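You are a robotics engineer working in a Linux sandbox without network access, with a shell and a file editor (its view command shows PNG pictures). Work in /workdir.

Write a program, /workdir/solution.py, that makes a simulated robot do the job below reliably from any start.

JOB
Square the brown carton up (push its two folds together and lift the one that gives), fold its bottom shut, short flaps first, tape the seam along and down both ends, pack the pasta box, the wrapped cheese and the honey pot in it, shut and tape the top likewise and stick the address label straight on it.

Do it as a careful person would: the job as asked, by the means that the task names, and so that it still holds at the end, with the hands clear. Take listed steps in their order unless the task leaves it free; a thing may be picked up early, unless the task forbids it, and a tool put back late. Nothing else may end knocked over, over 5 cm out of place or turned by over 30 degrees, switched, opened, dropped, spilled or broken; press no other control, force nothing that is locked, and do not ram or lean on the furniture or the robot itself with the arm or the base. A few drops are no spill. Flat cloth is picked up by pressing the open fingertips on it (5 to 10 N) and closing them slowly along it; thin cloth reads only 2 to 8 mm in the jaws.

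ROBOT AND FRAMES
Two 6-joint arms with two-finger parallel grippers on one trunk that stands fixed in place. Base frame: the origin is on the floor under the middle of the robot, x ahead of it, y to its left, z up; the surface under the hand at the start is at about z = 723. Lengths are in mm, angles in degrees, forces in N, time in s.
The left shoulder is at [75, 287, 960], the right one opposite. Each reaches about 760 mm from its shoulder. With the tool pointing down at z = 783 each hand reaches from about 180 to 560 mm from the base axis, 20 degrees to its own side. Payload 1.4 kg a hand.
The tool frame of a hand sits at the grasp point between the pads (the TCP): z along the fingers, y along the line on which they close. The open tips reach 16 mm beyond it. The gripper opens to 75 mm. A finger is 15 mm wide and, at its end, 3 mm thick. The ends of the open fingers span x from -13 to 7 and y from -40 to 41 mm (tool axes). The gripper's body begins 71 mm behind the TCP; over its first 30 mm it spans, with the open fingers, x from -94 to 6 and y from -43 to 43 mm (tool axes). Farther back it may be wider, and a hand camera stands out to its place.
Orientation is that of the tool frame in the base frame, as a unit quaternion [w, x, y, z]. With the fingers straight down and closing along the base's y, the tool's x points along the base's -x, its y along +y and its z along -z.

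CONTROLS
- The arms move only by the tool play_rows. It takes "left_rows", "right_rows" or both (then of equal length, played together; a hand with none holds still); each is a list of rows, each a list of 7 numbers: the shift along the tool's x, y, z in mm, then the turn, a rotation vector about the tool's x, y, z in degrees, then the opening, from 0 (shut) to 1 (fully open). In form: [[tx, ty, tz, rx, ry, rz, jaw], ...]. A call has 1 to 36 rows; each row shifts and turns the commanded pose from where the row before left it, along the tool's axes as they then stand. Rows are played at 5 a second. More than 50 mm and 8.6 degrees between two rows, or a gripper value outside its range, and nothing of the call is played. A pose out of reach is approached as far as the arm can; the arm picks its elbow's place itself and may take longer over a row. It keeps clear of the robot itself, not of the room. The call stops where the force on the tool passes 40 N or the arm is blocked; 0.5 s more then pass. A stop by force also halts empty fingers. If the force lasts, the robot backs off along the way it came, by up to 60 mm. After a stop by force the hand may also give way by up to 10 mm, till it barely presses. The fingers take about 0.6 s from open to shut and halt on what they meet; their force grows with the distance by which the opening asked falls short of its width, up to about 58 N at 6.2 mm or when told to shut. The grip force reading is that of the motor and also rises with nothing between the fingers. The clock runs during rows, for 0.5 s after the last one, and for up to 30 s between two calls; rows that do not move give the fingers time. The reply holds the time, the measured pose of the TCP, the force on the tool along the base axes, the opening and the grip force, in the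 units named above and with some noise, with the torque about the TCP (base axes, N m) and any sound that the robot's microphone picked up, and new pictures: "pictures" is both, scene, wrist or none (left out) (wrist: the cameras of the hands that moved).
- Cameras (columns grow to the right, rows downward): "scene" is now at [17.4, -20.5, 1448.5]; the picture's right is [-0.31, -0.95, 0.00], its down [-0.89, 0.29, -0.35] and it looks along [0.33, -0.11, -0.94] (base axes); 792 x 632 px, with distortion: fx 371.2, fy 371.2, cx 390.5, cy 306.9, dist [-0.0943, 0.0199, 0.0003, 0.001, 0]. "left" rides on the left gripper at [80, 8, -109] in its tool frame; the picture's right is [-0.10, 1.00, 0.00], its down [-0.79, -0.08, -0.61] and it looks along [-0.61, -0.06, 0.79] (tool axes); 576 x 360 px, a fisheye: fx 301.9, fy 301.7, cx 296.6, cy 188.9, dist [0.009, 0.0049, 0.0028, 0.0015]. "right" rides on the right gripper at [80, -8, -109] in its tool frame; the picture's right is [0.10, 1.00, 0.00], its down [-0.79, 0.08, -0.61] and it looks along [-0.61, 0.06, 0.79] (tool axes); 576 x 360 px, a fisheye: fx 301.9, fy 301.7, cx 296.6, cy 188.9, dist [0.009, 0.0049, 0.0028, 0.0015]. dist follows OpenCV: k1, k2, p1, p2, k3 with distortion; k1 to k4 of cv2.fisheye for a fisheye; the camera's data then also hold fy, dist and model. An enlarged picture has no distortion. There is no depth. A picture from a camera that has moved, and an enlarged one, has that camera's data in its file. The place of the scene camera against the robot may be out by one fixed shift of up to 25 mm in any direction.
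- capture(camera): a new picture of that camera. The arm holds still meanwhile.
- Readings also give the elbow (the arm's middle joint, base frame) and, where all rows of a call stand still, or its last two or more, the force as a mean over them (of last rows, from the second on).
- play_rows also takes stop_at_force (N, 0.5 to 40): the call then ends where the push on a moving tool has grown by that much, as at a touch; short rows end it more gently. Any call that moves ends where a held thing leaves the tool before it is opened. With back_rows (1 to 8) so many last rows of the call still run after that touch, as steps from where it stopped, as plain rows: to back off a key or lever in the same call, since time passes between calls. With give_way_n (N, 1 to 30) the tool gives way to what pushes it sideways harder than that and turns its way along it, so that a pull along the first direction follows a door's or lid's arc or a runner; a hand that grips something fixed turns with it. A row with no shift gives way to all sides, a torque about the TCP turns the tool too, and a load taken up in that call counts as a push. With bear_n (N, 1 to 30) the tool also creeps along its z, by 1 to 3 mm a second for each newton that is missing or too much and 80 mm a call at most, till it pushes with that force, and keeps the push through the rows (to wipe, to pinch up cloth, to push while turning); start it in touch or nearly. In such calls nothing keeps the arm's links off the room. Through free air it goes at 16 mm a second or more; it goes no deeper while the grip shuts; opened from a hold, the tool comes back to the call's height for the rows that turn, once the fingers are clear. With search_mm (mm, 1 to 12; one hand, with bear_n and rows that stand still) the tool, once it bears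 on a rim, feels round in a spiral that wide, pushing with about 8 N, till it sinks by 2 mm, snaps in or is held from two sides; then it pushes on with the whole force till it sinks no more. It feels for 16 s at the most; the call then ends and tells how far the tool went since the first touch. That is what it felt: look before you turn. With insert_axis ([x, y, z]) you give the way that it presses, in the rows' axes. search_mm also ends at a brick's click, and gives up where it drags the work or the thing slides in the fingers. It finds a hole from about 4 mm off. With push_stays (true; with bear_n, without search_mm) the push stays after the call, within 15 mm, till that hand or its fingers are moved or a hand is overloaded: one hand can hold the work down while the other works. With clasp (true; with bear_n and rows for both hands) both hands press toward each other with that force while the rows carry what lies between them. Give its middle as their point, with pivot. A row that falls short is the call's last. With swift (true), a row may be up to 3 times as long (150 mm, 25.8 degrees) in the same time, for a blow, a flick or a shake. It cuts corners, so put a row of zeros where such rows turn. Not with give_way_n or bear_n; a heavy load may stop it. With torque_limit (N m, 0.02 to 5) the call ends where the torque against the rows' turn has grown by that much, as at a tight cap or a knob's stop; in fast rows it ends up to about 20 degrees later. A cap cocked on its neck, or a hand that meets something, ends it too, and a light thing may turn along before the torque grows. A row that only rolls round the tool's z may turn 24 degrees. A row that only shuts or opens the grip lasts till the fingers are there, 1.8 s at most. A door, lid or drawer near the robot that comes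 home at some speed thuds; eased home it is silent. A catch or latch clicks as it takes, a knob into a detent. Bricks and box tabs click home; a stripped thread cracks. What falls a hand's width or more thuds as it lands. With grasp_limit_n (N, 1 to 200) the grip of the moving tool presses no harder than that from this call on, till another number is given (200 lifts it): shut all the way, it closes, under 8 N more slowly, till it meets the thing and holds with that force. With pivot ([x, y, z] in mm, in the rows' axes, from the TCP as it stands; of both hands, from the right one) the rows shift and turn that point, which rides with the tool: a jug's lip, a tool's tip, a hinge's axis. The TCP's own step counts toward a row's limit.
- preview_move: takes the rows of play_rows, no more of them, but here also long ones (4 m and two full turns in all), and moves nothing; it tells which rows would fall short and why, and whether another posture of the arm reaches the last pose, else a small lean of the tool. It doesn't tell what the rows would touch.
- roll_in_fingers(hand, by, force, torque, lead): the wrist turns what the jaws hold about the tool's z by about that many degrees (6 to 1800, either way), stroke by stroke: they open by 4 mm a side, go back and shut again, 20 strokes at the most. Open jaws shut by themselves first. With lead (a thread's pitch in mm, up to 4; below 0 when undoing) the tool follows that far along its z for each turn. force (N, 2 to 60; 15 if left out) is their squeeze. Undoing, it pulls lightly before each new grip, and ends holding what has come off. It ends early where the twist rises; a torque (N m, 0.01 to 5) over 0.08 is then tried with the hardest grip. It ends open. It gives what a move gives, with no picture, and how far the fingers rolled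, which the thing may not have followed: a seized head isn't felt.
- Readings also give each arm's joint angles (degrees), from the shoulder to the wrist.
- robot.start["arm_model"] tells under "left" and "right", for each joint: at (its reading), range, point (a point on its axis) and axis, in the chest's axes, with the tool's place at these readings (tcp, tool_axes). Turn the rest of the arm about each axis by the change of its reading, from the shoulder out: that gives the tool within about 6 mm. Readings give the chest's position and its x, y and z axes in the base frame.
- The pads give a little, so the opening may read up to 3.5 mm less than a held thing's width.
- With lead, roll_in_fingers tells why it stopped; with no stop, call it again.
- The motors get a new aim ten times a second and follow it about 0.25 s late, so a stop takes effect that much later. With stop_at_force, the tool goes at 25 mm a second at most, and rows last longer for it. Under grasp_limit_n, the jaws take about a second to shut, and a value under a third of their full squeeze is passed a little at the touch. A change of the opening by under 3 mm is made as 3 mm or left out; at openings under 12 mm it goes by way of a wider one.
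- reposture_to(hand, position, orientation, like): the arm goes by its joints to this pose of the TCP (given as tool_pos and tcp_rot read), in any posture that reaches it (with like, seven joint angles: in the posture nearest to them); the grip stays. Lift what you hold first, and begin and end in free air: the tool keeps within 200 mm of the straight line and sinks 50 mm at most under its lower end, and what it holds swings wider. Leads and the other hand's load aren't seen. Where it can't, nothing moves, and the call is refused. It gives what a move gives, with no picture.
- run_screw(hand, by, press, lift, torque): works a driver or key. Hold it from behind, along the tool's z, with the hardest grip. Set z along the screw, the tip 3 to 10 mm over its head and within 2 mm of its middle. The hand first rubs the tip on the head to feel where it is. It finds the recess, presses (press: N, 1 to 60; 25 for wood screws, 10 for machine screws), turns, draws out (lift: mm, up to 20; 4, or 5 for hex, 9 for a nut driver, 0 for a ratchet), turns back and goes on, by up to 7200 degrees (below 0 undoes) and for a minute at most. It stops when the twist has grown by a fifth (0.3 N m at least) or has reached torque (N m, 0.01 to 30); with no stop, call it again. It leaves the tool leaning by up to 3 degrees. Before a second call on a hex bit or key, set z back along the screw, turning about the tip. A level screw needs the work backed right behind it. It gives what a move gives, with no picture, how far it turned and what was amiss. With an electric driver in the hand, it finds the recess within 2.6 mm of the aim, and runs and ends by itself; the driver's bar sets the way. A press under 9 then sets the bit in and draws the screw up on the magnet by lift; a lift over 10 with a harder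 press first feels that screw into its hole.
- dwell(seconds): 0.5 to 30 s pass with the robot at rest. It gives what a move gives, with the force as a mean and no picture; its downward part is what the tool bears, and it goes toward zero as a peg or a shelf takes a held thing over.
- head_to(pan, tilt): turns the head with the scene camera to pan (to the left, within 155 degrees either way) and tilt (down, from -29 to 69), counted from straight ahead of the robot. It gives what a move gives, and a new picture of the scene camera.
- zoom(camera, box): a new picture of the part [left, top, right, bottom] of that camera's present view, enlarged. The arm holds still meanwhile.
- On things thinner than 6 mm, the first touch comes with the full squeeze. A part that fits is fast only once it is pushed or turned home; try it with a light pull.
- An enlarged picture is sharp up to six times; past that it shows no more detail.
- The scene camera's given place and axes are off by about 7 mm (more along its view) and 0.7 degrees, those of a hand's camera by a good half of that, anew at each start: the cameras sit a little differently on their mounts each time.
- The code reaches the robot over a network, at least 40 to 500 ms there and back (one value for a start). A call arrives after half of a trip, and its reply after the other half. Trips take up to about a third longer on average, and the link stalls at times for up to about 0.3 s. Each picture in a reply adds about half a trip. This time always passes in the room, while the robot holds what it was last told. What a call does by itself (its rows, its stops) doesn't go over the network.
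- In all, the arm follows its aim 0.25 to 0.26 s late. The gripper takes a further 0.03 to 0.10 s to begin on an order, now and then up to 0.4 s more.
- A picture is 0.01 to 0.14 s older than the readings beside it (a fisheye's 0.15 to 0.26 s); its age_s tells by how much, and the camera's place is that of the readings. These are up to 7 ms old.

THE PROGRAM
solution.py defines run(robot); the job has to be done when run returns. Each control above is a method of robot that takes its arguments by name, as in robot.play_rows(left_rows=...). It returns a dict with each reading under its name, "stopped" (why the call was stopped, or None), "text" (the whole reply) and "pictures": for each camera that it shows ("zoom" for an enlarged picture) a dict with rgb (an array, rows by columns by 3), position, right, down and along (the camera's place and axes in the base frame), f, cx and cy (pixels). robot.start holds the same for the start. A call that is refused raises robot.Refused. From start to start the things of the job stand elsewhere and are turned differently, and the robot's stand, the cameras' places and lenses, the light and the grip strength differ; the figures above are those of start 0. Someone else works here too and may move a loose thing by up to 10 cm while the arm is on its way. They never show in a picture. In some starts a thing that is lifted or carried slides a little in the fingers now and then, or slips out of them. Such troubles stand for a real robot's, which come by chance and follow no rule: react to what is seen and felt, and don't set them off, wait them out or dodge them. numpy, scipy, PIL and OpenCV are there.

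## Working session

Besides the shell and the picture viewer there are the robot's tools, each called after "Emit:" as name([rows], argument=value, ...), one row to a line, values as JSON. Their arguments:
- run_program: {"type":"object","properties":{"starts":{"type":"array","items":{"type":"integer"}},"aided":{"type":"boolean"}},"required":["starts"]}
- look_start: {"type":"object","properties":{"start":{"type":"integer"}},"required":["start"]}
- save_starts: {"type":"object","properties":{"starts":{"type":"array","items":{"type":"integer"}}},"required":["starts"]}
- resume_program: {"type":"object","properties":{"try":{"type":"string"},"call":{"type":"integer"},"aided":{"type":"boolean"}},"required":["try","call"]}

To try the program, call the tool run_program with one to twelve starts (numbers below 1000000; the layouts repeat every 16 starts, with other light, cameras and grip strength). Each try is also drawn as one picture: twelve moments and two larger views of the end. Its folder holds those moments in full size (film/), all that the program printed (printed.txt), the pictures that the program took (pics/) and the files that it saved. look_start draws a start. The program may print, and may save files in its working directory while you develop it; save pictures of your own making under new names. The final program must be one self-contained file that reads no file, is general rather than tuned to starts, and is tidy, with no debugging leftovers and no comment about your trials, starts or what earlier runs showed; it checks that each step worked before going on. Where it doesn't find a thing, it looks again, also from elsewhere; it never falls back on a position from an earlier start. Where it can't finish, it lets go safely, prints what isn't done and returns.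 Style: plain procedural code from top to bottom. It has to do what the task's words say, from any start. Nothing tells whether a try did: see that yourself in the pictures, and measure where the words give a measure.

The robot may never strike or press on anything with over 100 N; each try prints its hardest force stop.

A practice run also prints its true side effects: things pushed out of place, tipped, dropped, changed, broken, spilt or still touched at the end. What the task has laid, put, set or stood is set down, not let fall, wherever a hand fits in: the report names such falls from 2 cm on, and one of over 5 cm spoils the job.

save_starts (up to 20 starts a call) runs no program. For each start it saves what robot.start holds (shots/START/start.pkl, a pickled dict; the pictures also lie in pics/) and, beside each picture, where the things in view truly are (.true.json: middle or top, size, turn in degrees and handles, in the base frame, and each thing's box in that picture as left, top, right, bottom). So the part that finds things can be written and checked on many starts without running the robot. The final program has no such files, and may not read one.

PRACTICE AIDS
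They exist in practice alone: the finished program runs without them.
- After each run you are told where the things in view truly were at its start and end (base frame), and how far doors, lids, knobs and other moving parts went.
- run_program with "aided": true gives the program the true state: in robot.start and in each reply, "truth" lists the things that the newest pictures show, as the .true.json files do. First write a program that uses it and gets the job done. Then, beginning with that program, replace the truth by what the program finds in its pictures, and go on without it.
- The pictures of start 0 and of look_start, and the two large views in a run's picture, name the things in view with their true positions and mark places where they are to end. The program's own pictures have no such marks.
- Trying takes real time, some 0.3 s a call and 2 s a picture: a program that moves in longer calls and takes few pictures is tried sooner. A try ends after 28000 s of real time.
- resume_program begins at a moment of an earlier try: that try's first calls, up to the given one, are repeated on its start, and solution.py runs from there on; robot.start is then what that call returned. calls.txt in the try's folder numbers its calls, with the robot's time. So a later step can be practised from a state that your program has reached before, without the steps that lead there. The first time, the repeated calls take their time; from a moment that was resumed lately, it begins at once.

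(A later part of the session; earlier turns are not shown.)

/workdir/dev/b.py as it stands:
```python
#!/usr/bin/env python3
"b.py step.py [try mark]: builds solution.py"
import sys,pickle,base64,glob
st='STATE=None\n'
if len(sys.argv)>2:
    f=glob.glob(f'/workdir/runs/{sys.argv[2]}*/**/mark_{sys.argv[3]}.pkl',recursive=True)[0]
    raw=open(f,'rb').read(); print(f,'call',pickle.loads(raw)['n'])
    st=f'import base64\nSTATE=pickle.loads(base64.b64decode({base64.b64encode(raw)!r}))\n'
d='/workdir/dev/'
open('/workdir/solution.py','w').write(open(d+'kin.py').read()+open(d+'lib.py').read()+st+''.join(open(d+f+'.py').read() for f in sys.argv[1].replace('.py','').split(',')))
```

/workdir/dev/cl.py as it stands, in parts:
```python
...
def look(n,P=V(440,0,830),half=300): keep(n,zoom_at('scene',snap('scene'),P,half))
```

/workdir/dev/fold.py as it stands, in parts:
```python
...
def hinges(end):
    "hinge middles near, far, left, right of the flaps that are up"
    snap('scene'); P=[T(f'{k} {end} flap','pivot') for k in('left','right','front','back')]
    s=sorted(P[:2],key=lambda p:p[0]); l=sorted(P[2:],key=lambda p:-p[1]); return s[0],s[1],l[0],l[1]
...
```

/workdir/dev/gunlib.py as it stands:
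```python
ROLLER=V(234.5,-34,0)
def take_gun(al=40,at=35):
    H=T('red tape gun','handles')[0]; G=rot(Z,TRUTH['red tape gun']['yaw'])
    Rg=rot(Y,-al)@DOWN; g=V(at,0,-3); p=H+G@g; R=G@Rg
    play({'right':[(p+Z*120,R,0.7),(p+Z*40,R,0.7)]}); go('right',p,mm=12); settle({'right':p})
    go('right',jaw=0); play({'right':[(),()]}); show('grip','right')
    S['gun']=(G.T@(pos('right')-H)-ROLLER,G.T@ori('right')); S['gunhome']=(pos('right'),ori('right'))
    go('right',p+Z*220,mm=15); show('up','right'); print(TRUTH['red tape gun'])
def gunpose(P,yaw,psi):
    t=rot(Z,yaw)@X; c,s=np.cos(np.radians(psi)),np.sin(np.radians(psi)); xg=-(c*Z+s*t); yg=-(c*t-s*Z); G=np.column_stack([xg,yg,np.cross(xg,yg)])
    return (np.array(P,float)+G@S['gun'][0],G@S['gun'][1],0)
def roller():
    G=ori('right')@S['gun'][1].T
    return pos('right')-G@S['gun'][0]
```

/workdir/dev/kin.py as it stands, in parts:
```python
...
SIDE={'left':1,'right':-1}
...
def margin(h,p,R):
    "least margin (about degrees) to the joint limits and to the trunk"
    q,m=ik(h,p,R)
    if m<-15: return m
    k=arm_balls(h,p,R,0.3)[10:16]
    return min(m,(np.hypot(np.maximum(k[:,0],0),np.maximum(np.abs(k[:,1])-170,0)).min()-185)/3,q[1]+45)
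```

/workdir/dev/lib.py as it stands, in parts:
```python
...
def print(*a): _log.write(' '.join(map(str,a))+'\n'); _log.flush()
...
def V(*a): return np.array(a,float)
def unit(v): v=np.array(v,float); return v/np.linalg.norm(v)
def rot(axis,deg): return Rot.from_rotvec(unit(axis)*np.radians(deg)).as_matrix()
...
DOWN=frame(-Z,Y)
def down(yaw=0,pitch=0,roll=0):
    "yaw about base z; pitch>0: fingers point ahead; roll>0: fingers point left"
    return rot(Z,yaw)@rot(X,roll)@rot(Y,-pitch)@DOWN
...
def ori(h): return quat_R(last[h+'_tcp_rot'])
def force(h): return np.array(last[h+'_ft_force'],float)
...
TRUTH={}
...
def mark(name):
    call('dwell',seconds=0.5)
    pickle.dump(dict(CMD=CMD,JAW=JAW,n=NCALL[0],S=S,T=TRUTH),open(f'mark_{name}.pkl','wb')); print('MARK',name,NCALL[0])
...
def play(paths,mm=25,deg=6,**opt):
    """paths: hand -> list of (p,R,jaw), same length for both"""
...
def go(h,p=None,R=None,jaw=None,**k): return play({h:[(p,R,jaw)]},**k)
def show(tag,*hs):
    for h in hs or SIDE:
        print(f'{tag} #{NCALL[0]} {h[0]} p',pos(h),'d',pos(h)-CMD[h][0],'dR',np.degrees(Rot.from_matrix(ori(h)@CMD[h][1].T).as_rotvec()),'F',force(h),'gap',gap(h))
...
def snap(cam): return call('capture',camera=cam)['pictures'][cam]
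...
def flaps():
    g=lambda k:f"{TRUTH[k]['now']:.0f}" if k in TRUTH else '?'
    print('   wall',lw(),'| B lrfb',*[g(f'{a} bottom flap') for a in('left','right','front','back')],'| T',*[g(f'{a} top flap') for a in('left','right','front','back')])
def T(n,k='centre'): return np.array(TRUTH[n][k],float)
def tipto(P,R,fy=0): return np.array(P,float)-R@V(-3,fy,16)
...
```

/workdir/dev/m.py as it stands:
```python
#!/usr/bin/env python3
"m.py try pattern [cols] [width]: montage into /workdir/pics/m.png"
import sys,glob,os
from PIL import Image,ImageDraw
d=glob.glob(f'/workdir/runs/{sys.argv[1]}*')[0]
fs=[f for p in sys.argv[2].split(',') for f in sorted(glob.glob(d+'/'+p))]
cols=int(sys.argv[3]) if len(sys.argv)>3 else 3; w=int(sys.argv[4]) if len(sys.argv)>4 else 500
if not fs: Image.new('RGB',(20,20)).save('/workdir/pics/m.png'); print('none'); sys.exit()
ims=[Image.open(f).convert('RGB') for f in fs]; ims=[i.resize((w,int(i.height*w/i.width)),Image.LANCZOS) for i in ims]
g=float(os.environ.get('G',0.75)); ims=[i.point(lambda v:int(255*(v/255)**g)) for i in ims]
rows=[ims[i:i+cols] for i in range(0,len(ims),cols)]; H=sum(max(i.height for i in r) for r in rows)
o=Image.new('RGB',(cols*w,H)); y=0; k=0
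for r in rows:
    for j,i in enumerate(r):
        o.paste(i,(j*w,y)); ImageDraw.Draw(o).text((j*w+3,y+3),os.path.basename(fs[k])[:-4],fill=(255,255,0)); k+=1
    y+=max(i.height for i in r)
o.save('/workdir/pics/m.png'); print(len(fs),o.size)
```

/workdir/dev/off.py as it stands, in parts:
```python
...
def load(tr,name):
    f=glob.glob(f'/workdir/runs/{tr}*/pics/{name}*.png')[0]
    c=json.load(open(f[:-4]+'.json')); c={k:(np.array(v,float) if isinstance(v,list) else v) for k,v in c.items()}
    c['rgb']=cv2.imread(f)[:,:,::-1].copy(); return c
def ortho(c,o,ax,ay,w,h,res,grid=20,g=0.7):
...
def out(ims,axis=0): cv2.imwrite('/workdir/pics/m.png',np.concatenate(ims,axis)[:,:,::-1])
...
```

View /workdir/start0/pics/000_scene.png

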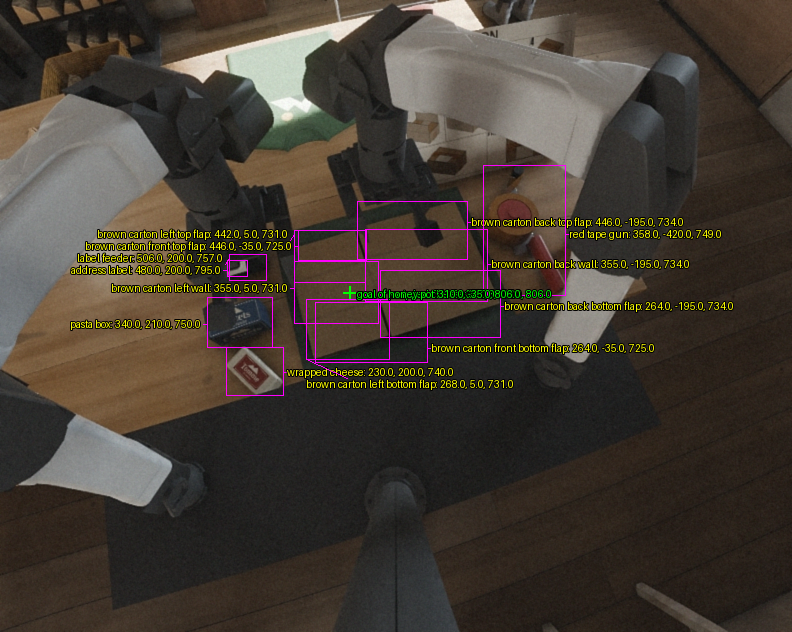

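```bash
cd /workdir; ls pics | head -50; ls runs | tail -30; ls runs/022*/ runs/022*/pics | head -40; python3 - <<'E'
import json
d=json.load(open('/workdir/shots/10/pics/000_scene.true.json')) if __import__('os').path.exists('/workdir/shots/10/pics/000_scene.true.json') else None
import glob
print(glob.glob('/workdir/shots/10/*'),glob.glob('/workdir/shots/10/pics/*'))
if d:
    for e in (d if isinstance(d,list) else d.get('things',[])):
        if 'gun' in e['name'] or 'label' in e['name']: print(e)
E
```

```text
lay.png
m.png
mont.png
020_start10
021_start10
022_start10
023_start10
024_start10
025_start10
026_start10
027_start10
028_start10
029_start10
030_start10
031_start10
032_start10
033_start1
034_start10
034_start2
035_start10
036_start12
037_start10
038_start10
039_start10
040_start10
041_start10
042_start10
043_start10
044_start10
045_start10
046_start10
047_start10
048_start10
runs/022_start10/:
a0.png
a1.png
a3.png
a6.png
b0.png
b1.png
b3.png
b6.png
calls.txt
film
film.png
log.txt
mark_above.pkl
mark_run.pkl
pics
printed.txt
solution.py

runs/022_start10/pics:
000_left.json
000_left.png
000_right.json
000_right.png
000_scene.json
000_scene.png
001_scene.json
001_scene.png
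016_scene.json
016_scene.png
017_zoom.json
017_zoom.png
018_right.json
018_right.png
021_scene.json
021_scene.png
022_zoom.json
022_zoom.png
023_right.json
023_right.png
['/workdir/shots/10/start.pkl', '/workdir/shots/10/pics'] ['/workdir/shots/10/pics/000_scene.png', '/workdir/shots/10/pics/000_left.json', '/workdir/shots/10/pics/000_left.png', '/workdir/shots/10/pics/000_scene.json', '/workdir/shots/10/pics/000_scene.true.json', '/workdir/shots/10/pics/000_right.true.json', '/workdir/shots/10/pics/000_right.png', '/workdir/shots/10/pics/000_left.true.json', '/workdir/shots/10/pics/000_right.json']
{'name': 'address label', 'centre': [665.0, 279.0, 795.0], 'size': [76.0, 114.0, 0.0], 'yaw': -112.0, 'tilt': 0, 'foot_top_z': [794.0, 796.0], 'box': [205, 179, 264, 227]}
{'name': 'red tape gun', 'centre': [443.0, -330.0, 749.0], 'size': [307.0, 125.0, 58.0], 'yaw': 4.0, 'tilt': 0, 'foot_top_z': [720.0, 778.0], 'handles': [[351.0, -354.0, 749.0]], 'box': [498, 259, 564, 378]}
```

```bash
cd /workdir; python3 dev/m.py 022 'a0.png,a3.png,b0.png,b3.png,pics/017_zoom.png,pics/018_right.png' 3 520; grep -il zoom runs/00[3-9]*/calls.txt; ls runs/004*/ runs/005*/ runs/006*/ runs/003*/ | head -70
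```

```text
6 (1560, 828)
runs/003_start8/calls.txt
runs/004_start0/calls.txt
runs/005_start0/calls.txt
runs/007_start8/calls.txt
runs/008_start9/calls.txt
runs/003_start8/:
calls.txt
film
film.png
pics
printed.txt
solution.py

runs/004_start0/:
calls.txt
film
film.png
pics
printed.txt
solution.py
v0a.png
v0z.png
v1a.png
v1z.png
v2a.png
v2z.png
v3a.png
v3z.png
v4a.png
v4z.png

runs/005_start0/:
calls.txt
film
film.png
log.txt
pics
printed.txt
solution.py
v0a.png
v0z.png
v1a.png
v1z.png
v2a.png
v2z.png
v3a.png
v3z.png

runs/006_start8/:
a0.png
b1.png
b3.png
b5.png
c.png
calls.txt
film
film.png
log.txt
pics
printed.txt
solution.py
```

View /workdir/pics/m.png

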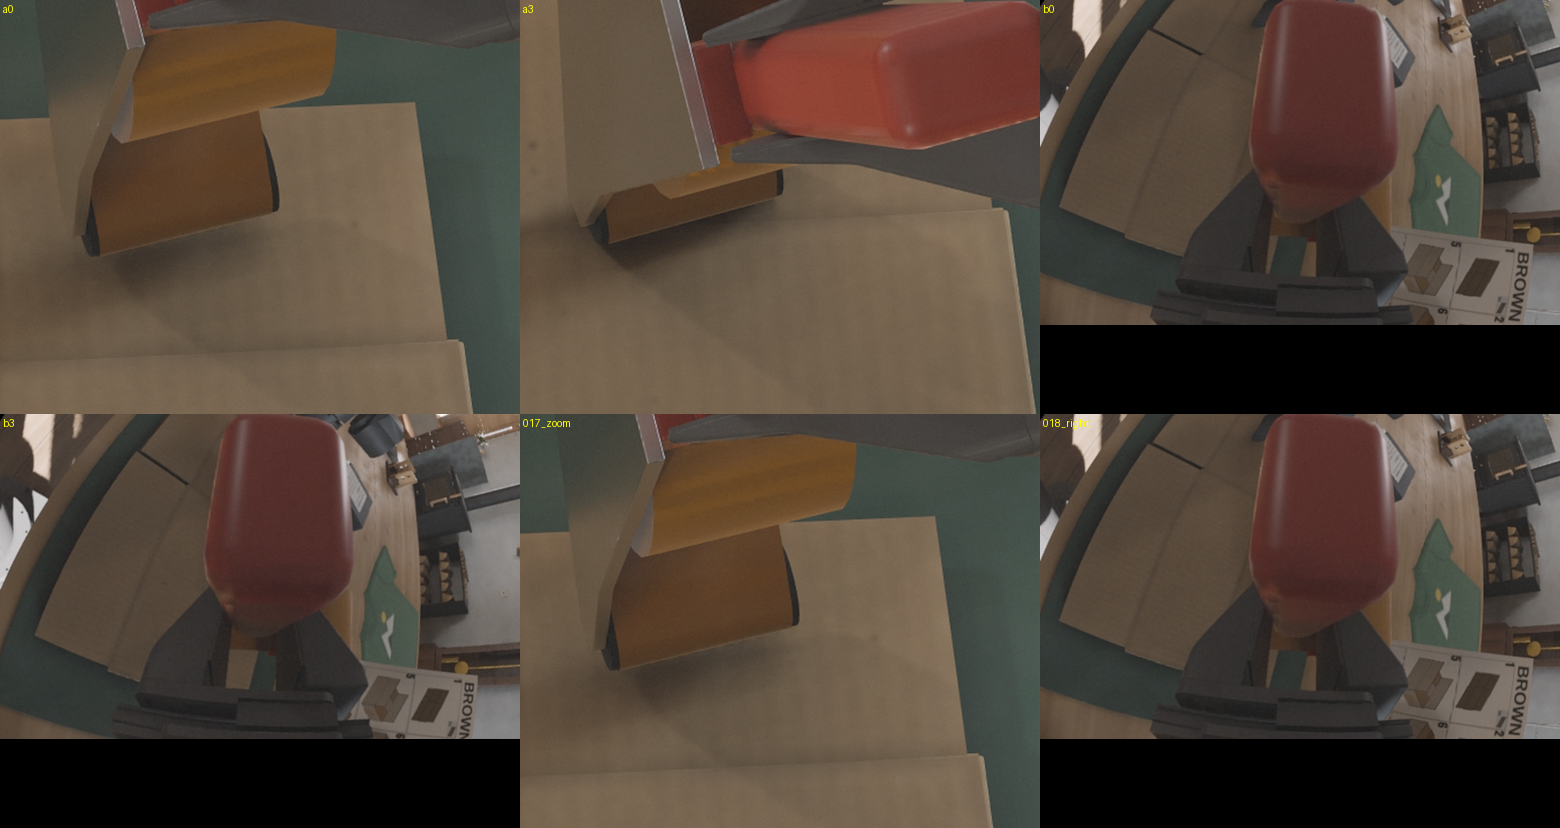

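```bash
cd /workdir; ls runs/007*/ runs/008*/; python3 dev/m.py 005 'v*z.png' 2 760
```

```text
runs/007_start8/:
calls.txt
film
film.png
g.pkl
log.txt
pics
printed.txt
solution.py

runs/008_start9/:
calls.txt
film
film.png
g.pkl
log.txt
pics
printed.txt
solution.py
4 (1520, 1212)
```

View /workdir/pics/m.png

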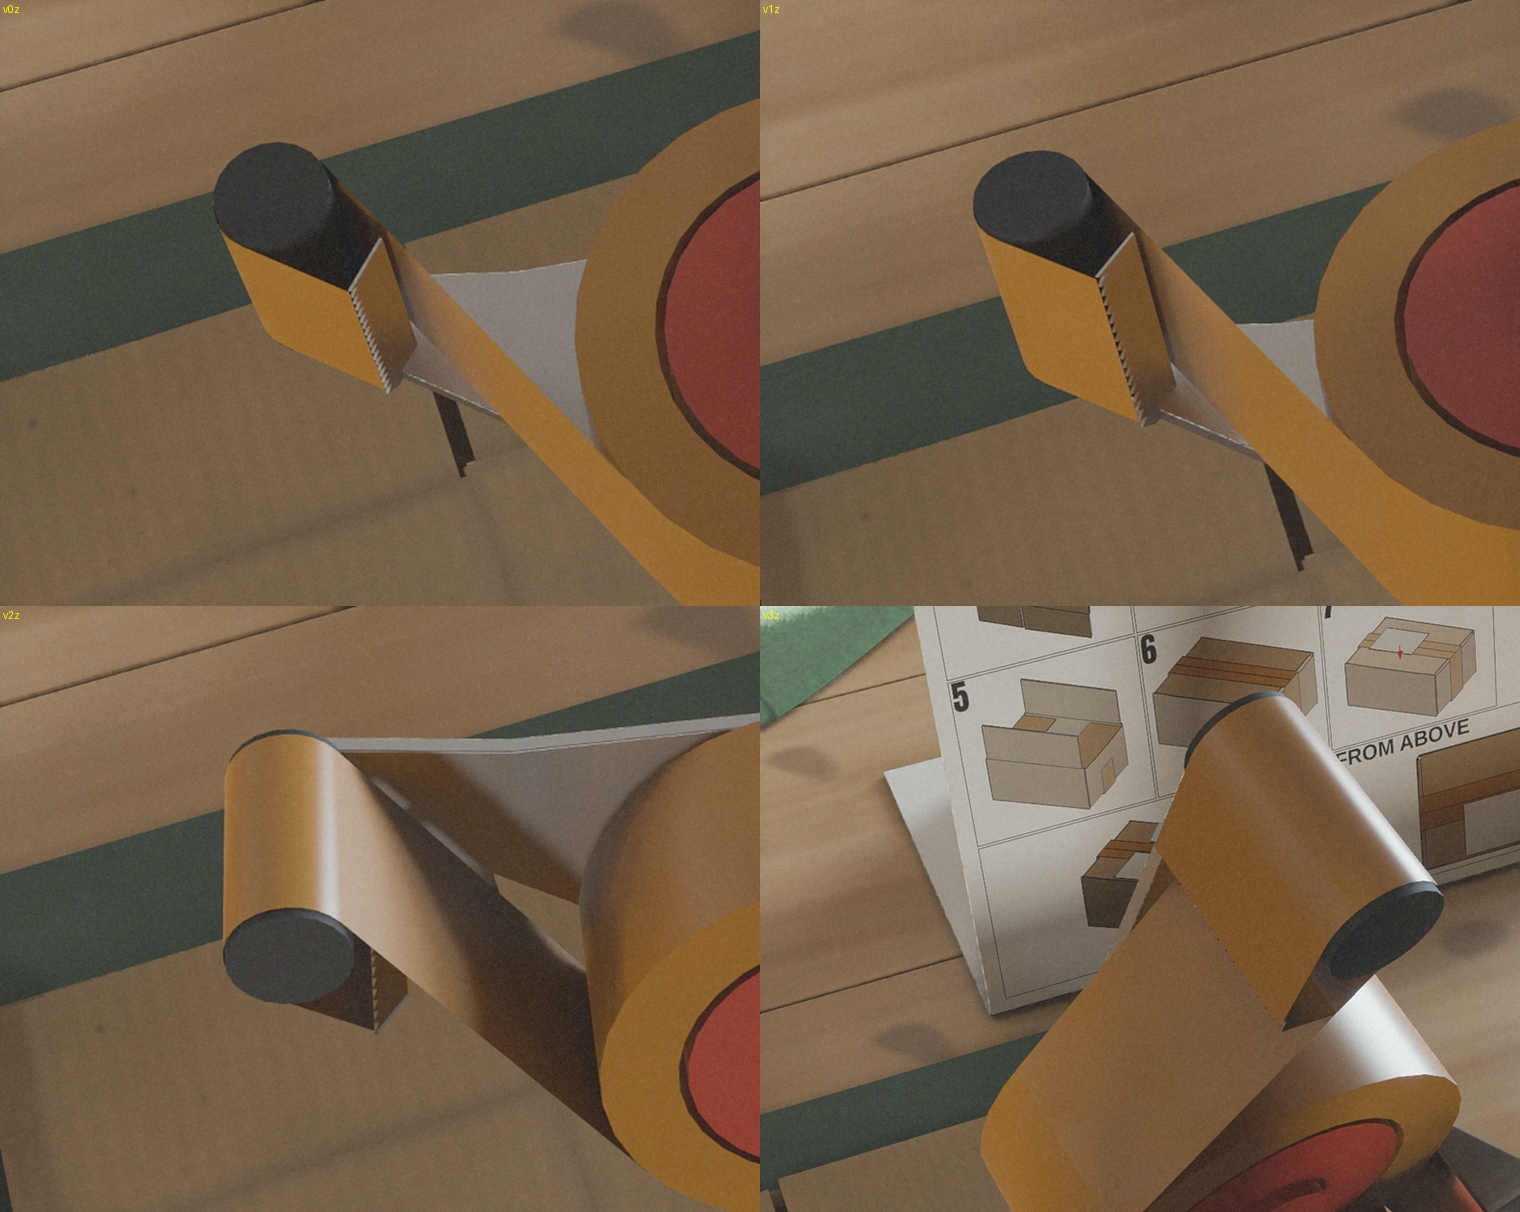

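```bash
cd /workdir; ls runs/008*/pics; cat runs/008*/log.txt | head -c 1500; grep -n "" dev/t5.py | head -30
```

```text
000_left.json
000_left.png
000_right.json
000_right.png
000_scene.json
000_scene.png
002_scene.json
002_scene.png
008_scene.json
008_scene.png
009_zoom.json
009_zoom.png
013_scene.json
013_scene.png
014_zoom.json
014_zoom.png
top [ 22.4  -0.3 135.7 -52.2  39.5 -35.3] 35.77436685574622
top #6 r p [ 420.2  -31.4 1075.9] d [ 0.2 -1.4 -4.1] dR [ 0.1  1.1 -0.5] F [-5.1 -1.3  0.6] gap 74.9
topshut [ 22.4  -0.3 135.7 -52.2  39.5 -35.3] 35.77436685574622
topshut #11 r p [ 420.5  -31.5 1077.5] d [ 0.5 -1.5 -2.5] dR [ 0.   0.6 -0.3] F [-0.3  1.  -0.8] gap 0.0
1:def run(rb):
2:    begin(rb,STATE)
3:    call('head_to',pan=0,tilt=60)
4:    for k,(rl,rr,hl,hr) in enumerate([(30,30,1.5,1.5),(30,30,2,9),(30,5,2,4),(30,30,3.5,7)]):
5:        C,u=tflat(); v=np.cross(Z,u); C[2]=723; yaw=np.degrees(np.arctan2(u[1],u[0]))
6:        def L(a,z): R=down(yaw,0,-rl); return (tipto(C+v*a+Z*z,R),R,0)
7:        def Rr(a,z): R=down(yaw,0,rr); return (tipto(C+v*a+Z*z,R),R,0)
8:        play({'left':[L(132,60),L(132,15)],'right':[Rr(-290,60),Rr(-290,15)]})
9:        play({'left':[L(132,-14)],'right':[Rr(-290,-10)]},mm=8); zl,zr=tip('left')[2]-720,tip('right')[2]-723; print('trial',k,'touch',zl,zr,force('left'),force('right'))
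10:        play({'left':[L(132,zl+hl+3)],'right':[Rr(-290,zr+hr+3)]},mm=8)
11:        settle({'left':L(132,zl+hl)[0],'right':Rr(-290,zr+hr)[0]},3,Z); print(tip('left'),tip('right'))
12:        for i in range(6):
13:            d=12 if i else 16
14:            r=play({'left':[(CMD['left'][0]-v*d,)],'right':[(CMD['right'][0]+v*d,)]},mm=4)
15:            print(i,'tips',tip('left'),tip('right'),'F',force('left'),force('right'),'ang',lw(),tflat()[0],T('back wall')[2])
16:            if r['stopped'] or lw()>20 or abs(force('right')[1])>30: break
17:        keep(f'a{k}',zoom_at('scene',snap('scene'),C-v*80,280))
18:        if lw()>20: break
19:        play({'left':[L(140,10),L(140,60)],'right':[Rr(-295,10),Rr(-295,60)]})
```

```bash
cd /workdir/dev; cat > v1.py <<'E'
exec(open('off.py').read())
import glob
for s in (10,):
    f=f'/workdir/shots/{s}/pics/000_scene'
    c=json.load(open(f+'.json')); c={k:(np.array(v,float) if isinstance(v,list) else v) for k,v in c.items()}
    c['rgb']=cv2.imread(f+'.png')[:,:,::-1].copy()
c=load('048','*_scene') if 0 else c
fs=sorted(glob.glob('/workdir/runs/048*/pics/*_scene.png')); print(fs[-3:])
c=load('048',os.path.basename(fs[-2])[:-4])
G=rot(Z,4); H=V(351,-354,778)
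out([ortho(c,H+G@V(100,0,0),G@X,-G@Y,420,220,0.35)])
E
python3 v1.py
```

```text
['/workdir/runs/048_start10/pics/249_scene.png', '/workdir/runs/048_start10/pics/251_scene.png', '/workdir/runs/048_start10/pics/254_scene.png']
```

View /workdir/pics/m.png

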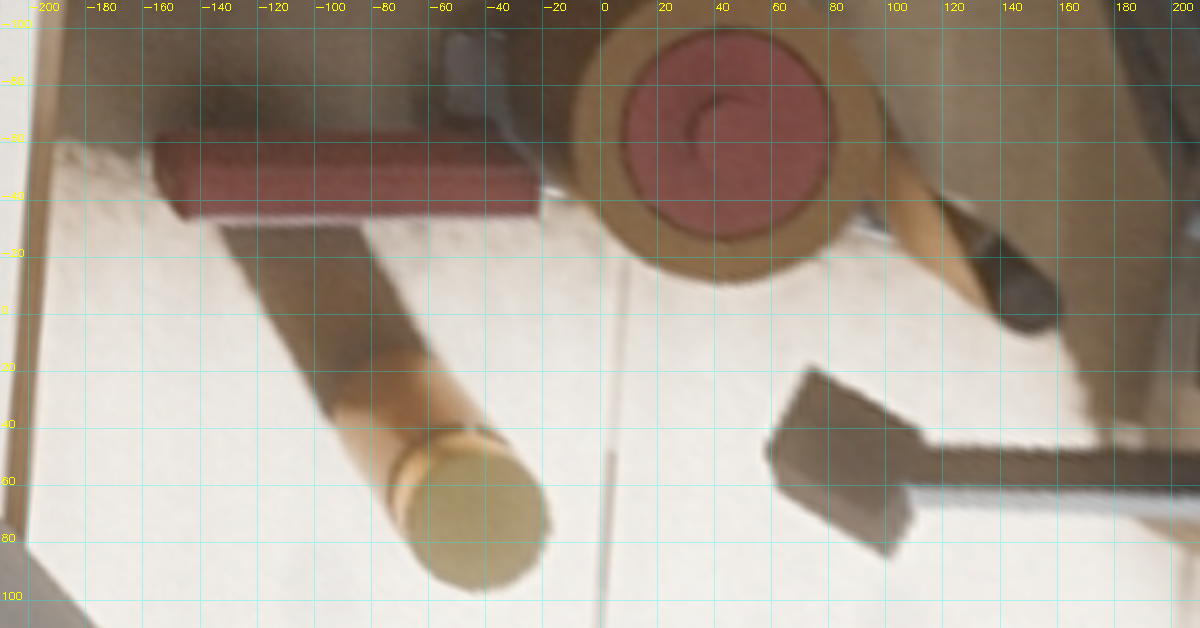

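```bash
cd /workdir/dev; cat > s12.py <<'E'
exec(open('off.py').read()); exec(open('gunlib.py').read())
import sys
def mg(h,P,yaw,psi): p,R,j=gunpose(P,yaw,psi); return round(margin(h,p,R))
def path(h,c,yaw):
    t=rot(Z,yaw)@X; out=[]
    for P,ps in ((c+t*136-Z*50,52),(c-t*136+Z*12,5),(c-t*136-Z*50,5),(c+Z*12,20),(c+t*136+Z*12,50),(c+t*136-Z*50,35)):
        m=mg(h,P,yaw,ps); out.append(m)
        if m<-12: return [m]
    return out
for h in SIDE:
 for flip in (0,180):
  for al in (0,20,40,60,90,120,140,160,180):
   S['gun']=(V(25,0,-3)-ROLLER,rot(Y,-al)@DOWN@rot(Z,flip)); line=''
   for top in (907,827):
    res=[]
    for x in (400,440,480,520,560):
     for y in (100,50,0,-50,-100):
      for yaw in range(0,360,15):
       m=path(h,V(x,y,top),yaw); res.append((min(m),x,y,yaw))
    res.sort(key=lambda e:-e[0]); line+=f' | {top}: {res[0]} n>5={sum(r[0]>5 for r in res)}'
   print(h,flip,al,line,flush=True)
E
time python3 s12.py
```

```text
left 0 0  | 907: (-13, 560, -50, 30) n>5=0 | 827: (-13, 440, 100, 150) n>5=0
left 0 20  | 907: (-13, 440, 50, 105) n>5=0 | 827: (-12, 440, 0, 105) n>5=0
left 0 40  | 907: (-13, 480, 50, 120) n>5=0 | 827: (-13, 400, 0, 105) n>5=0
left 0 60  | 907: (-13, 480, -50, 105) n>5=0 | 827: (-13, 480, -50, 105) n>5=0
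left 0 90  | 907: (-13, 400, -50, 120) n>5=0 | 827: (-13, 400, 100, 90) n>5=0
left 0 120  | 907: (-13, 440, -100, 135) n>5=0 | 827: (-13, 480, 100, 225) n>5=0
left 0 140  | 907: (-4, 480, 100, 240) n>5=0 | 827: (9, 560, 100, 240) n>5=2
left 0 160  | 907: (10, 560, 50, 240) n>5=2 | 827: (15, 520, 100, 255) n>5=6
left 0 180  | 907: (26, 560, 100, 255) n>5=9 | 827: (26, 560, 100, 255) n>5=11
left 180 0  | 907: (35, 560, 50, 75) n>5=44 | 827: (32, 560, -50, 60) n>5=40
left 180 20  | 907: (30, 520, 100, 75) n>5=24 | 827: (37, 560, 100, 75) n>5=44
left 180 40  | 907: (14, 440, 100, 75) n>5=5 | 827: (26, 480, 100, 75) n>5=20
left 180 60  | 907: (-14, 400, -100, 120) n>5=0 | 827: (1, 400, 100, 90) n>5=0
left 180 90  | 907: (-13, 400, 0, 135) n>5=0 | 827: (-13, 440, -100, 135) n>5=0
left 180 120  | 907: (-13, 440, -50, 150) n>5=0 | 827: (-13, 480, 100, 165) n>5=0
left 180 140  | 907: (-13, 400, 100, 150) n>5=0 | 827: (-13, 400, 50, 120) n>5=0
left 180 160  | 907: (-13, 440, 50, 150) n>5=0 | 827: (-13, 400, 100, 135) n>5=0
left 180 180  | 907: (-13, 400, 100, 255) n>5=0 | 827: (-13, 440, 100, 240) n>5=0
right 0 0  | 907: (-13, 440, -100, 120) n>5=0 | 827: (-13, 440, 50, 90) n>5=0
right 0 20  | 907: (-13, 440, 100, 195) n>5=0 | 827: (-13, 400, 0, 195) n>5=0
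right 0 40  | 907: (-13, 400, -100, 210) n>5=0 | 827: (-13, 400, 100, 210) n>5=0
right 0 60  | 907: (-13, 440, 100, 255) n>5=0 | 827: (-13, 440, 50, 210) n>5=0
right 0 90  | 907: (-13, 560, -100, 195) n>5=0 | 827: (-13, 400, -100, 270) n>5=0
right 0 120  | 907: (-13, 520, 50, 225) n>5=0 | 827: (2, 400, -50, 285) n>5=0
right 0 140  | 907: (16, 440, -100, 285) n>5=4 | 827: (26, 480, -100, 285) n>5=22
right 0 160  | 907: (28, 520, -100, 285) n>5=25 | 827: (37, 560, -100, 285) n>5=45
right 0 180  | 907: (33, 560, -50, 285) n>5=43 | 827: (32, 560, 100, 300) n>5=38
right 180 0  | 907: (27, 560, -100, 105) n>5=10 | 827: (28, 560, -100, 105) n>5=14
right 180 20  | 907: (12, 560, -50, 120) n>5=2 | 827: (13, 520, -100, 105) n>5=6
right 180 40  | 907: (-6, 480, -100, 120) n>5=0 | 827: (10, 520, -100, 120) n>5=2
right 180 60  | 907: (-13, 560, 50, 225) n>5=0 | 827: (-13, 440, 100, 225) n>5=0
right 180 90  | 907: (-13, 400, 50, 240) n>5=0 | 827: (-13, 400, 50, 240) n>5=0
right 180 120  | 907: (-13, 400, 100, 255) n>5=0 | 827: (-13, 400, 100, 255) n>5=0
right 180 140  | 907: (-13, 440, 100, 255) n>5=0 | 827: (-13, 560, 100, 270) n>5=0
right 180 160  | 907: (-13, 440, 50, 255) n>5=0 | 827: (-11, 520, -100, 240) n>5=0
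right 180 180  | 907: (-13, 440, -100, 240) n>5=0 | 827: (-13, 440, 50, 240) n>5=0
real	0m8.995s
user	0m8.879s
sys	0m0.112s
```

```bash
cd /workdir/dev; cat > s13.py <<'E'
exec(open('off.py').read()); exec(open('gunlib.py').read())
def mg(h,P,yaw,psi): p,R,j=gunpose(P,yaw,psi); return round(margin(h,p,R))
for top in (827,907):
 for al in (0,20,40,55):
  S['gun']=(V(40,0,-3)-ROLLER,rot(Y,-al)@DOWN)
  for y in (-100,0,100):
   for yaw in (180,200):
    s=f'top {top} al {al} y {y} yaw {yaw}:'
    for psi,dz in ((10,-45),(10,12),(30,12),(48,12),(48,-45),(38,-45)):
     ok=[x for x in range(260,800,10) if mg('right',V(x,y,top+dz),yaw,psi)>=2]
     s+=f'  {psi}/{dz}: '+(f'{ok[0]}-{ok[-1]}' if ok else '   -   ')
    if s.count('   -   ')<3: print(s)
E
python3 s13.py; python3 - <<'E'
import json
d=json.load(open('/workdir/shots/10/pics/000_scene.true.json'))
for e in (d if isinstance(d,list) else d.get('things',[])):
    if 'flap' not in e['name']: print(e)
E
```

```text
top 827 al 20 y -100 yaw 180:  10/-45: 260-600  10/12: 260-590  30/12: 320-690  48/12: 380-770  48/-45: 370-780  38/-45: 330-740
top 827 al 20 y -100 yaw 200:  10/-45: 260-420  10/12: 260-360  30/12: 260-480  48/12: 260-570  48/-45: 260-600  38/-45: 260-560
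top 827 al 20 y 0 yaw 180:  10/-45:    -     10/12:    -     30/12: 630-690  48/12: 450-770  48/-45: 450-770  38/-45: 550-740
top 827 al 20 y 0 yaw 200:  10/-45: 260-500  10/12: 260-480  30/12: 270-580  48/12: 320-660  48/-45: 310-670  38/-45: 290-630
top 827 al 20 y 100 yaw 200:  10/-45: 420-500  10/12: 420-480  30/12: 390-580  48/12: 320-670  48/-45: 310-670  38/-45: 360-630
top 827 al 40 y -100 yaw 180:  10/-45: 260-590  10/12: 260-570  30/12: 350-700  48/12: 430-790  48/-45: 420-790  38/-45: 380-760
top 827 al 40 y -100 yaw 200:  10/-45: 260-490  10/12: 260-440  30/12: 260-600  48/12: 320-710  48/-45: 310-720  38/-45: 280-670
top 827 al 40 y 0 yaw 180:  10/-45: 500-590  10/12: 500-570  30/12: 480-690  48/12: 440-790  48/-45: 430-790  38/-45: 460-750
top 827 al 40 y 0 yaw 200:  10/-45: 260-510  10/12: 260-480  30/12: 300-610  48/12: 370-720  48/-45: 360-730  38/-45: 330-680
top 827 al 40 y 100 yaw 200:  10/-45: 330-480  10/12: 330-460  30/12: 330-590  48/12: 370-700  48/-45: 360-720  38/-45: 330-660
top 827 al 55 y -100 yaw 180:  10/-45: 260-580  10/12: 260-550  30/12: 380-700  48/12: 460-790  48/-45: 460-790  38/-45: 410-770
top 827 al 55 y -100 yaw 200:  10/-45: 260-510  10/12: 260-460  30/12: 300-630  48/12: 380-750  48/-45: 370-770  38/-45: 330-700
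top 827 al 55 y 0 yaw 180:  10/-45: 480-570  10/12: 480-540  30/12: 490-680  48/12: 470-790  48/-45: 460-790  38/-45: 480-760
top 827 al 55 y 0 yaw 200:  10/-45: 260-500  10/12: 260-470  30/12: 330-620  48/12: 410-750  48/-45: 400-770  38/-45: 360-700
top 827 al 55 y 100 yaw 200:  10/-45: 330-470  10/12: 330-440  30/12: 340-590  48/12: 410-730  48/-45: 400-740  38/-45: 360-680
top 907 al 20 y -100 yaw 180:  10/-45: 260-580  10/12: 260-550  30/12: 320-660  48/12: 390-750  48/-45: 380-770  38/-45: 350-720
top 907 al 20 y -100 yaw 200:  10/-45: 260-330  10/12:    -     30/12: 260-310  48/12: 300-460  48/-45: 260-550  38/-45: 260-500
top 907 al 20 y 0 yaw 180:  10/-45:    -     10/12:    -     30/12: 630-670  48/12: 450-750  48/-45: 450-760  38/-45: 550-720
top 907 al 20 y 0 yaw 200:  10/-45: 260-470  10/12: 260-440  30/12: 280-550  48/12: 330-640  48/-45: 330-660  38/-45: 300-610
top 907 al 20 y 100 yaw 200:  10/-45: 420-480  10/12: 420-450  30/12: 390-550  48/12: 330-650  48/-45: 330-660  38/-45: 360-620
top 907 al 40 y -100 yaw 180:  10/-45: 260-560  10/12: 260-520  30/12: 350-660  48/12: 440-780  48/-45: 430-790  38/-45: 390-740
top 907 al 40 y -100 yaw 200:  10/-45: 260-420  10/12: 260-290  30/12: 260-540  48/12: 320-670  48/-45: 320-700  38/-45: 290-640
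top 907 al 40 y 0 yaw 180:  10/-45: 500-560  10/12: 500-520  30/12: 480-650  48/12: 450-760  48/-45: 440-790  38/-45: 460-730
top 907 al 40 y 0 yaw 200:  10/-45: 260-470  10/12: 260-420  30/12: 310-570  48/12: 380-690  48/-45: 380-710  38/-45: 340-650
top 907 al 40 y 100 yaw 200:  10/-45: 330-450  10/12: 330-410  30/12: 330-550  48/12: 380-670  48/-45: 370-700  38/-45: 340-640
top 907 al 55 y -100 yaw 180:  10/-45: 260-540  10/12: 260-480  30/12: 380-650  48/12: 470-790  48/-45: 470-790  38/-45: 420-750
top 907 al 55 y -100 yaw 200:  10/-45: 260-430  10/12: 260-280  30/12: 300-580  48/12: 380-710  48/-45: 380-740  38/-45: 340-670
top 907 al 55 y 0 yaw 180:  10/-45: 480-520  10/12: 480-480  30/12: 490-630  48/12: 470-770  48/-45: 470-790  38/-45: 480-730
top 907 al 55 y 0 yaw 200:  10/-45: 260-450  10/12: 260-380  30/12: 330-570  48/12: 420-720  48/-45: 410-740  38/-45: 370-670
top 907 al 55 y 100 yaw 200:  10/-45: 330-420  10/12: 330-370  30/12: 340-540  48/12: 410-690  48/-45: 410-720  38/-45: 360-640
{'name': 'pasta box', 'centre': [517.0, 396.0, 750.0], 'size': [110.0, 52.0, 60.0], 'yaw': 133.0, 'tilt': 0, 'foot_top_z': [720.0, 780.0], 'box': [136, 241, 207, 299]}
{'name': 'brown carton inside', 'top': [407.0, 114.0, 806.0], 'size': [228.0, 148.0], 'yaw': -91.0}
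{'name': 'wrapped cheese', 'centre': [321.0, 364.0, 740.0], 'size': [100.0, 50.0, 40.0], 'yaw': 144.0, 'tilt': 0, 'foot_top_z': [720.0, 760.0], 'box': [134, 334, 199, 397]}
{'name': 'honey pot', 'centre': [398.0, -456.0, 751.0], 'size': [52.0, 52.0, 63.0], 'yaw': 46.0, 'tilt': 0, 'foot_top_z': [720.0, 783.0]}
{'name': 'address label', 'centre': [665.0, 279.0, 795.0], 'size': [76.0, 114.0, 0.0], 'yaw': -112.0, 'tilt': 0, 'foot_top_z': [794.0, 796.0], 'box': [205, 179, 264, 227]}
{'name': 'brown carton back wall', 'centre': [448.0, -47.0, 734.0], 'moves': 'turns', 'axis': [-1.0, 0.02, 0.0], 'pivot': [445.0, -167.0, 732.0], 'now': 178.0, 'shut_open': [90.0, 0.0], 'box': [328, 283, 456, 329]}
{'name': 'brown carton left wall', 'centre': [452.0, 153.0, 731.0], 'moves': 'turns', 'axis': [-1.0, 0.02, 0.0], 'pivot': [450.0, 73.0, 732.0], 'now': 2.0, 'shut_open': [90.0, 0.0], 'box': [245, 283, 329, 326]}
{'name': 'red tape gun', 'centre': [443.0, -330.0, 749.0], 'size': [307.0, 125.0, 58.0], 'yaw': 4.0, 'tilt': 0, 'foot_top_z': [720.0, 778.0], 'handles': [[351.0, -354.0, 749.0]], 'box': [498, 259, 564, 378]}
```

```bash
cd /workdir/dev; cat > s14.py <<'E'
exec(open('off.py').read()); exec(open('gunlib.py').read())
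for s in range(16):
    E={}
    for cam in ('scene','left','right'):
        d=json.load(open(f'/workdir/shots/{s}/pics/000_{cam}.true.json'))
        for e in d: E[e['name']]=e
    f=lambda n:(tuple(int(v) for v in E[n]['centre'][:2])+(int(E[n]['yaw']),)) if n in E else None
    g=E.get('red tape gun'); i=E.get('brown carton inside')
    print(s,'C',i and (int(i['top'][0]),int(i['top'][1]),int(i['yaw'])+90),'gun',g and (*map(int,g['handles'][0][:2]),int(g['yaw'])),'honey',f('honey pot'),'pasta',f('pasta box'),'cheese',f('wrapped cheese'),'label',f('address label'))
def mg(h,P,yaw,psi): p,R,j=gunpose(P,yaw,psi); return margin(h,p,R)
for top in (827,907):
  for y in (-50,-100,-150,-200,-250):
   res=[]
   for al in (0,10,20,30,40):
    for at in (20,45):
     S['gun']=(V(at,0,-3)-ROLLER,rot(Y,-al)@DOWN)
     for x in range(400,540,15):
      for yaw in range(150,200,5):
       t=rot(Z,yaw)@X; c=V(x,y,top); m=[]
       for P,ps in ((c+t*136-Z*45,48),(c-t*136+Z*0,10),(c-t*136-Z*45,10),(c+t*136+Z*0,46)):
        m.append(round(mg('right',P,yaw,ps),1))
        if m[-1]<-12: break
       res.append((min(m),al,at,x,yaw,m))
   res.sort(key=lambda e:-e[0]); print(top,y,*res[:2])
E
python3 s14.py | sed 's/np.float64//g'
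```

```text
Traceback (most recent call last):
  File "/workdir/dev/s14.py", line 6, in <module>
    for e in d: E[e['name']]=e
                  ~^^^^^^^^
TypeError: string indices must be integers, not 'str'
```

```bash
cd /workdir/dev; sed -i "s/for e in d: E/for e in d['things']: E/" s14.py; python3 s14.py | sed 's/np.float64//g'
```

```text
0 C (310, -35, 0) gun (265, -437, 0) honey (317, -559, -86) pasta (340, 210, -87) cheese (230, 200, -147) label (480, 200, -90)
1 C (305, -48, 19) gun (312, -392, 0) honey (277, -519, 102) pasta (466, 378, -25) cheese (313, 285, -74) label (634, 184, -87)
2 C (503, 112, -26) gun (425, -309, -1) honey (539, -402, 1) pasta (483, 317, 14) cheese (380, 429, -72) label (729, 291, -79)
3 C (462, 145, -10) gun (430, -262, -4) honey (415, -389, -172) pasta (571, 416, 106) cheese (368, 443, 52) label (760, 306, -84)
4 C (337, -29, -9) gun (309, -426, 9) honey (408, -543, -33) pasta (370, 260, -82) cheese (320, 405, -13) label (562, 274, -70)
5 C (306, 9, 21) gun (317, -354, -4) honey (280, -481, 53) pasta (386, 386, -60) cheese (281, 316, -72) label (569, 312, -81)
6 C (323, 27, 7) gun (325, -342, -1) honey (313, -483, 83) pasta (402, 379, 109) cheese (277, 313, -92) label (539, 347, -113)
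7 C (273, 11, 6) gun (315, -337, 0) honey (339, -452, 59) pasta (403, 271, 16) cheese (271, 322, -164) label (564, 333, -112)
8 C (460, 115, 0) gun (415, -287, 0) honey (376, -453, 50) pasta (392, 477, -6) cheese (414, 325, -175) label (630, 350, -90)
9 C (422, 156, 9) gun (435, -248, 1) honey (387, -392, -165) pasta (534, 461, 21) cheese (392, 469, 20) label (647, 389, -94)
10 C (407, 114, -1) gun (351, -354, 4) honey (398, -456, 46) pasta (517, 396, 133) cheese (321, 364, 144) label (665, 279, -112)
11 C (380, 144, 15) gun (308, -251, 3) honey (355, -373, -99) pasta (380, 426, 135) cheese (404, 553, 29) label (521, 421, -115)
12 C (406, 65, 3) gun (395, -339, 0) honey (480, -476, -87) pasta (507, 426, 89) cheese (390, 324, -136) label (664, 313, -95)
13 C (410, 65, 0) gun (365, -337, 0) honey (375, -431, 39) pasta (471, 286, 88) cheese (341, 289, 23) label (580, 300, -90)
14 C (360, 65, 0) gun (315, -337, 0) honey (325, -448, -25) pasta (424, 338, 160) cheese (283, 407, 38) label (530, 300, -90)
15 C (389, 115, -8) gun (335, -311, -1) honey (435, -445, 113) pasta (294, 333, 56) cheese (317, 467, -90) label (511, 359, -82)
827 -50 ((-1.0), 10, 45, 430, 190, [(-1.0), (-0.8), (3.2), (-0.6)]) ((-3.5), 10, 45, 460, 185, [(-3.5), (1.8), (4.9), (1.1)])
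827 -100 ((5.0), 20, 45, 400, 190, [(6.1), (5.0), (10.6), (6.3)]) ((1.2), 20, 20, 400, 190, [(7.7), (1.2), (9.8), (5.7)])
827 -150 ((7.0), 30, 45, 400, 185, [(7.0), (8.8), (18.1), (8.8)]) ((6.0), 10, 20, 400, 180, [(6.0), (7.9), (7.9), (6.8)])
827 -200 ((8.3), 20, 45, 415, 175, [(8.3), (11.2), (17.7), (13.4)]) ((7.3), 20, 45, 430, 175, [(8.8), (7.3), (13.8), (12.8)])
827 -250 ((8.0), 10, 45, 415, 165, [(10.7), (8.0), (8.0), (10.2)]) ((7.1), 10, 45, 430, 165, [(7.1), (7.9), (7.9), (7.1)])
907 -50 ((-6.9), 10, 45, 445, 185, [(-6.1), (-1.9), (3.8), (-6.9)]) ((-7.9), 10, 45, 415, 190, [(-7.6), (-4.7), (2.8), (-7.9)])
907 -100 ((-4.0), 10, 45, 490, 175, [(-2.0), (-4.0), (-4.0), (-3.2)]) ((-5.3), 10, 45, 460, 180, [(-4.5), (-3.2), (4.2), (-5.3)])
907 -150 ((-1.6), 10, 45, 400, 180, [(5.5), (-1.6), (7.9), (3.4)]) ((-3.3), 10, 45, 505, 170, [(-0.1), (-3.3), (0.2), (-1.2)])
907 -200 ((-1.4), 10, 45, 400, 170, [(-0.5), (7.9), (7.9), (-1.4)]) ((-2.1), 10, 45, 505, 165, [(0.5), (-2.1), (5.2), (-0.7)])
907 -250 ((-3.4), 10, 45, 490, 160, [(-2.7), (1.3), (8.8), (-3.4)]) ((-4.0), 10, 45, 505, 160, [(1.5), (-4.0), (3.4), (0.4)])
```

```bash
cd /workdir/dev; cat >> gunlib.py <<'E'
def true_gun(h='right'):
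    snap('scene'); e=TRUTH['red tape gun']; H=np.array(e['handles'][0],float); d=unit(np.array(e['centre'])-H); G=ori(h)@S['gun'][1].T
    a=G@unit(V(93.4,17.5,0)); G=Rot.from_rotvec(np.cross(a,d)).as_matrix()@G
    return H+G@ROLLER,G
def others():
    for k,e in TRUTH.items():
        if not any(w in k for w in('flap','wall','pasta','cheese','honey','label','inside','tape gun')): print('   NEW',e)
E
cat > t29.py <<'E'
def main():
    h='right'; n,f,l,r=hinges('bottom'); c=(l+r)/2; a=unit(f-n); yaw=np.degrees(np.arctan2(a[1],a[0])); c=(n+f)/2; c[2]=l[2]+2; print(c,yaw)
    go(h,V(380,-300,980),down(0,30,0),0.7); take_gun(40,40)
    R=down(yaw,30,0); L=lambda z:(tipto(c-a*95+Z*z,R),R,1)
    play({'left':[L(110),L(60)]}); play({'left':[L(-8)]},mm=6); show('hold','left'); look('h'); flaps()
    go(h,V(400,-300,1080)); play({h:[gunpose(c+a*150+Z*60,yaw+180,25)]},deg=4); play({h:[gunpose(c+a*150+Z*20,yaw+180,18)]})
    P,G=true_gun(); print('roller',P,roller(),c+a*150+Z*20); S['off']=c+a*150+Z*20-P; S['c']=c; S['a']=a; S['yaw']=yaw
    look('g'); mark('above')
    def W(s,z,psi): return gunpose(c+a*s+Z*z+S['off'],yaw+180,psi)
    def st(tag):
        P,G=true_gun(); print(tag,'s,y,z',V((P-c)@a,(P-c)@np.cross(Z,a),P[2]-c[2]),'F',force(h),'carton',T('front bottom flap','pivot')); flaps(); others(); look(tag,P,170)
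    S['lax']=1
    play({h:[W(150,-45,10)]},mm=10); st('w0')
    play({h:[W(115,-45,10)]},mm=4); st('w1')
    play({h:[W(115,-10,14)]},mm=4); st('w2')
    play({h:[W(120,0,18),W(105,4,22),W(90,-4,26)]},mm=4); st('w3')
    play({h:[W(50,-6,32)]},mm=4); st('w4')
    mark('top')
E
python3 b.py cl,fold,gunlib,t29 048 long
```

```text
/workdir/runs/048_start10/mark_long.pkl call 210
```

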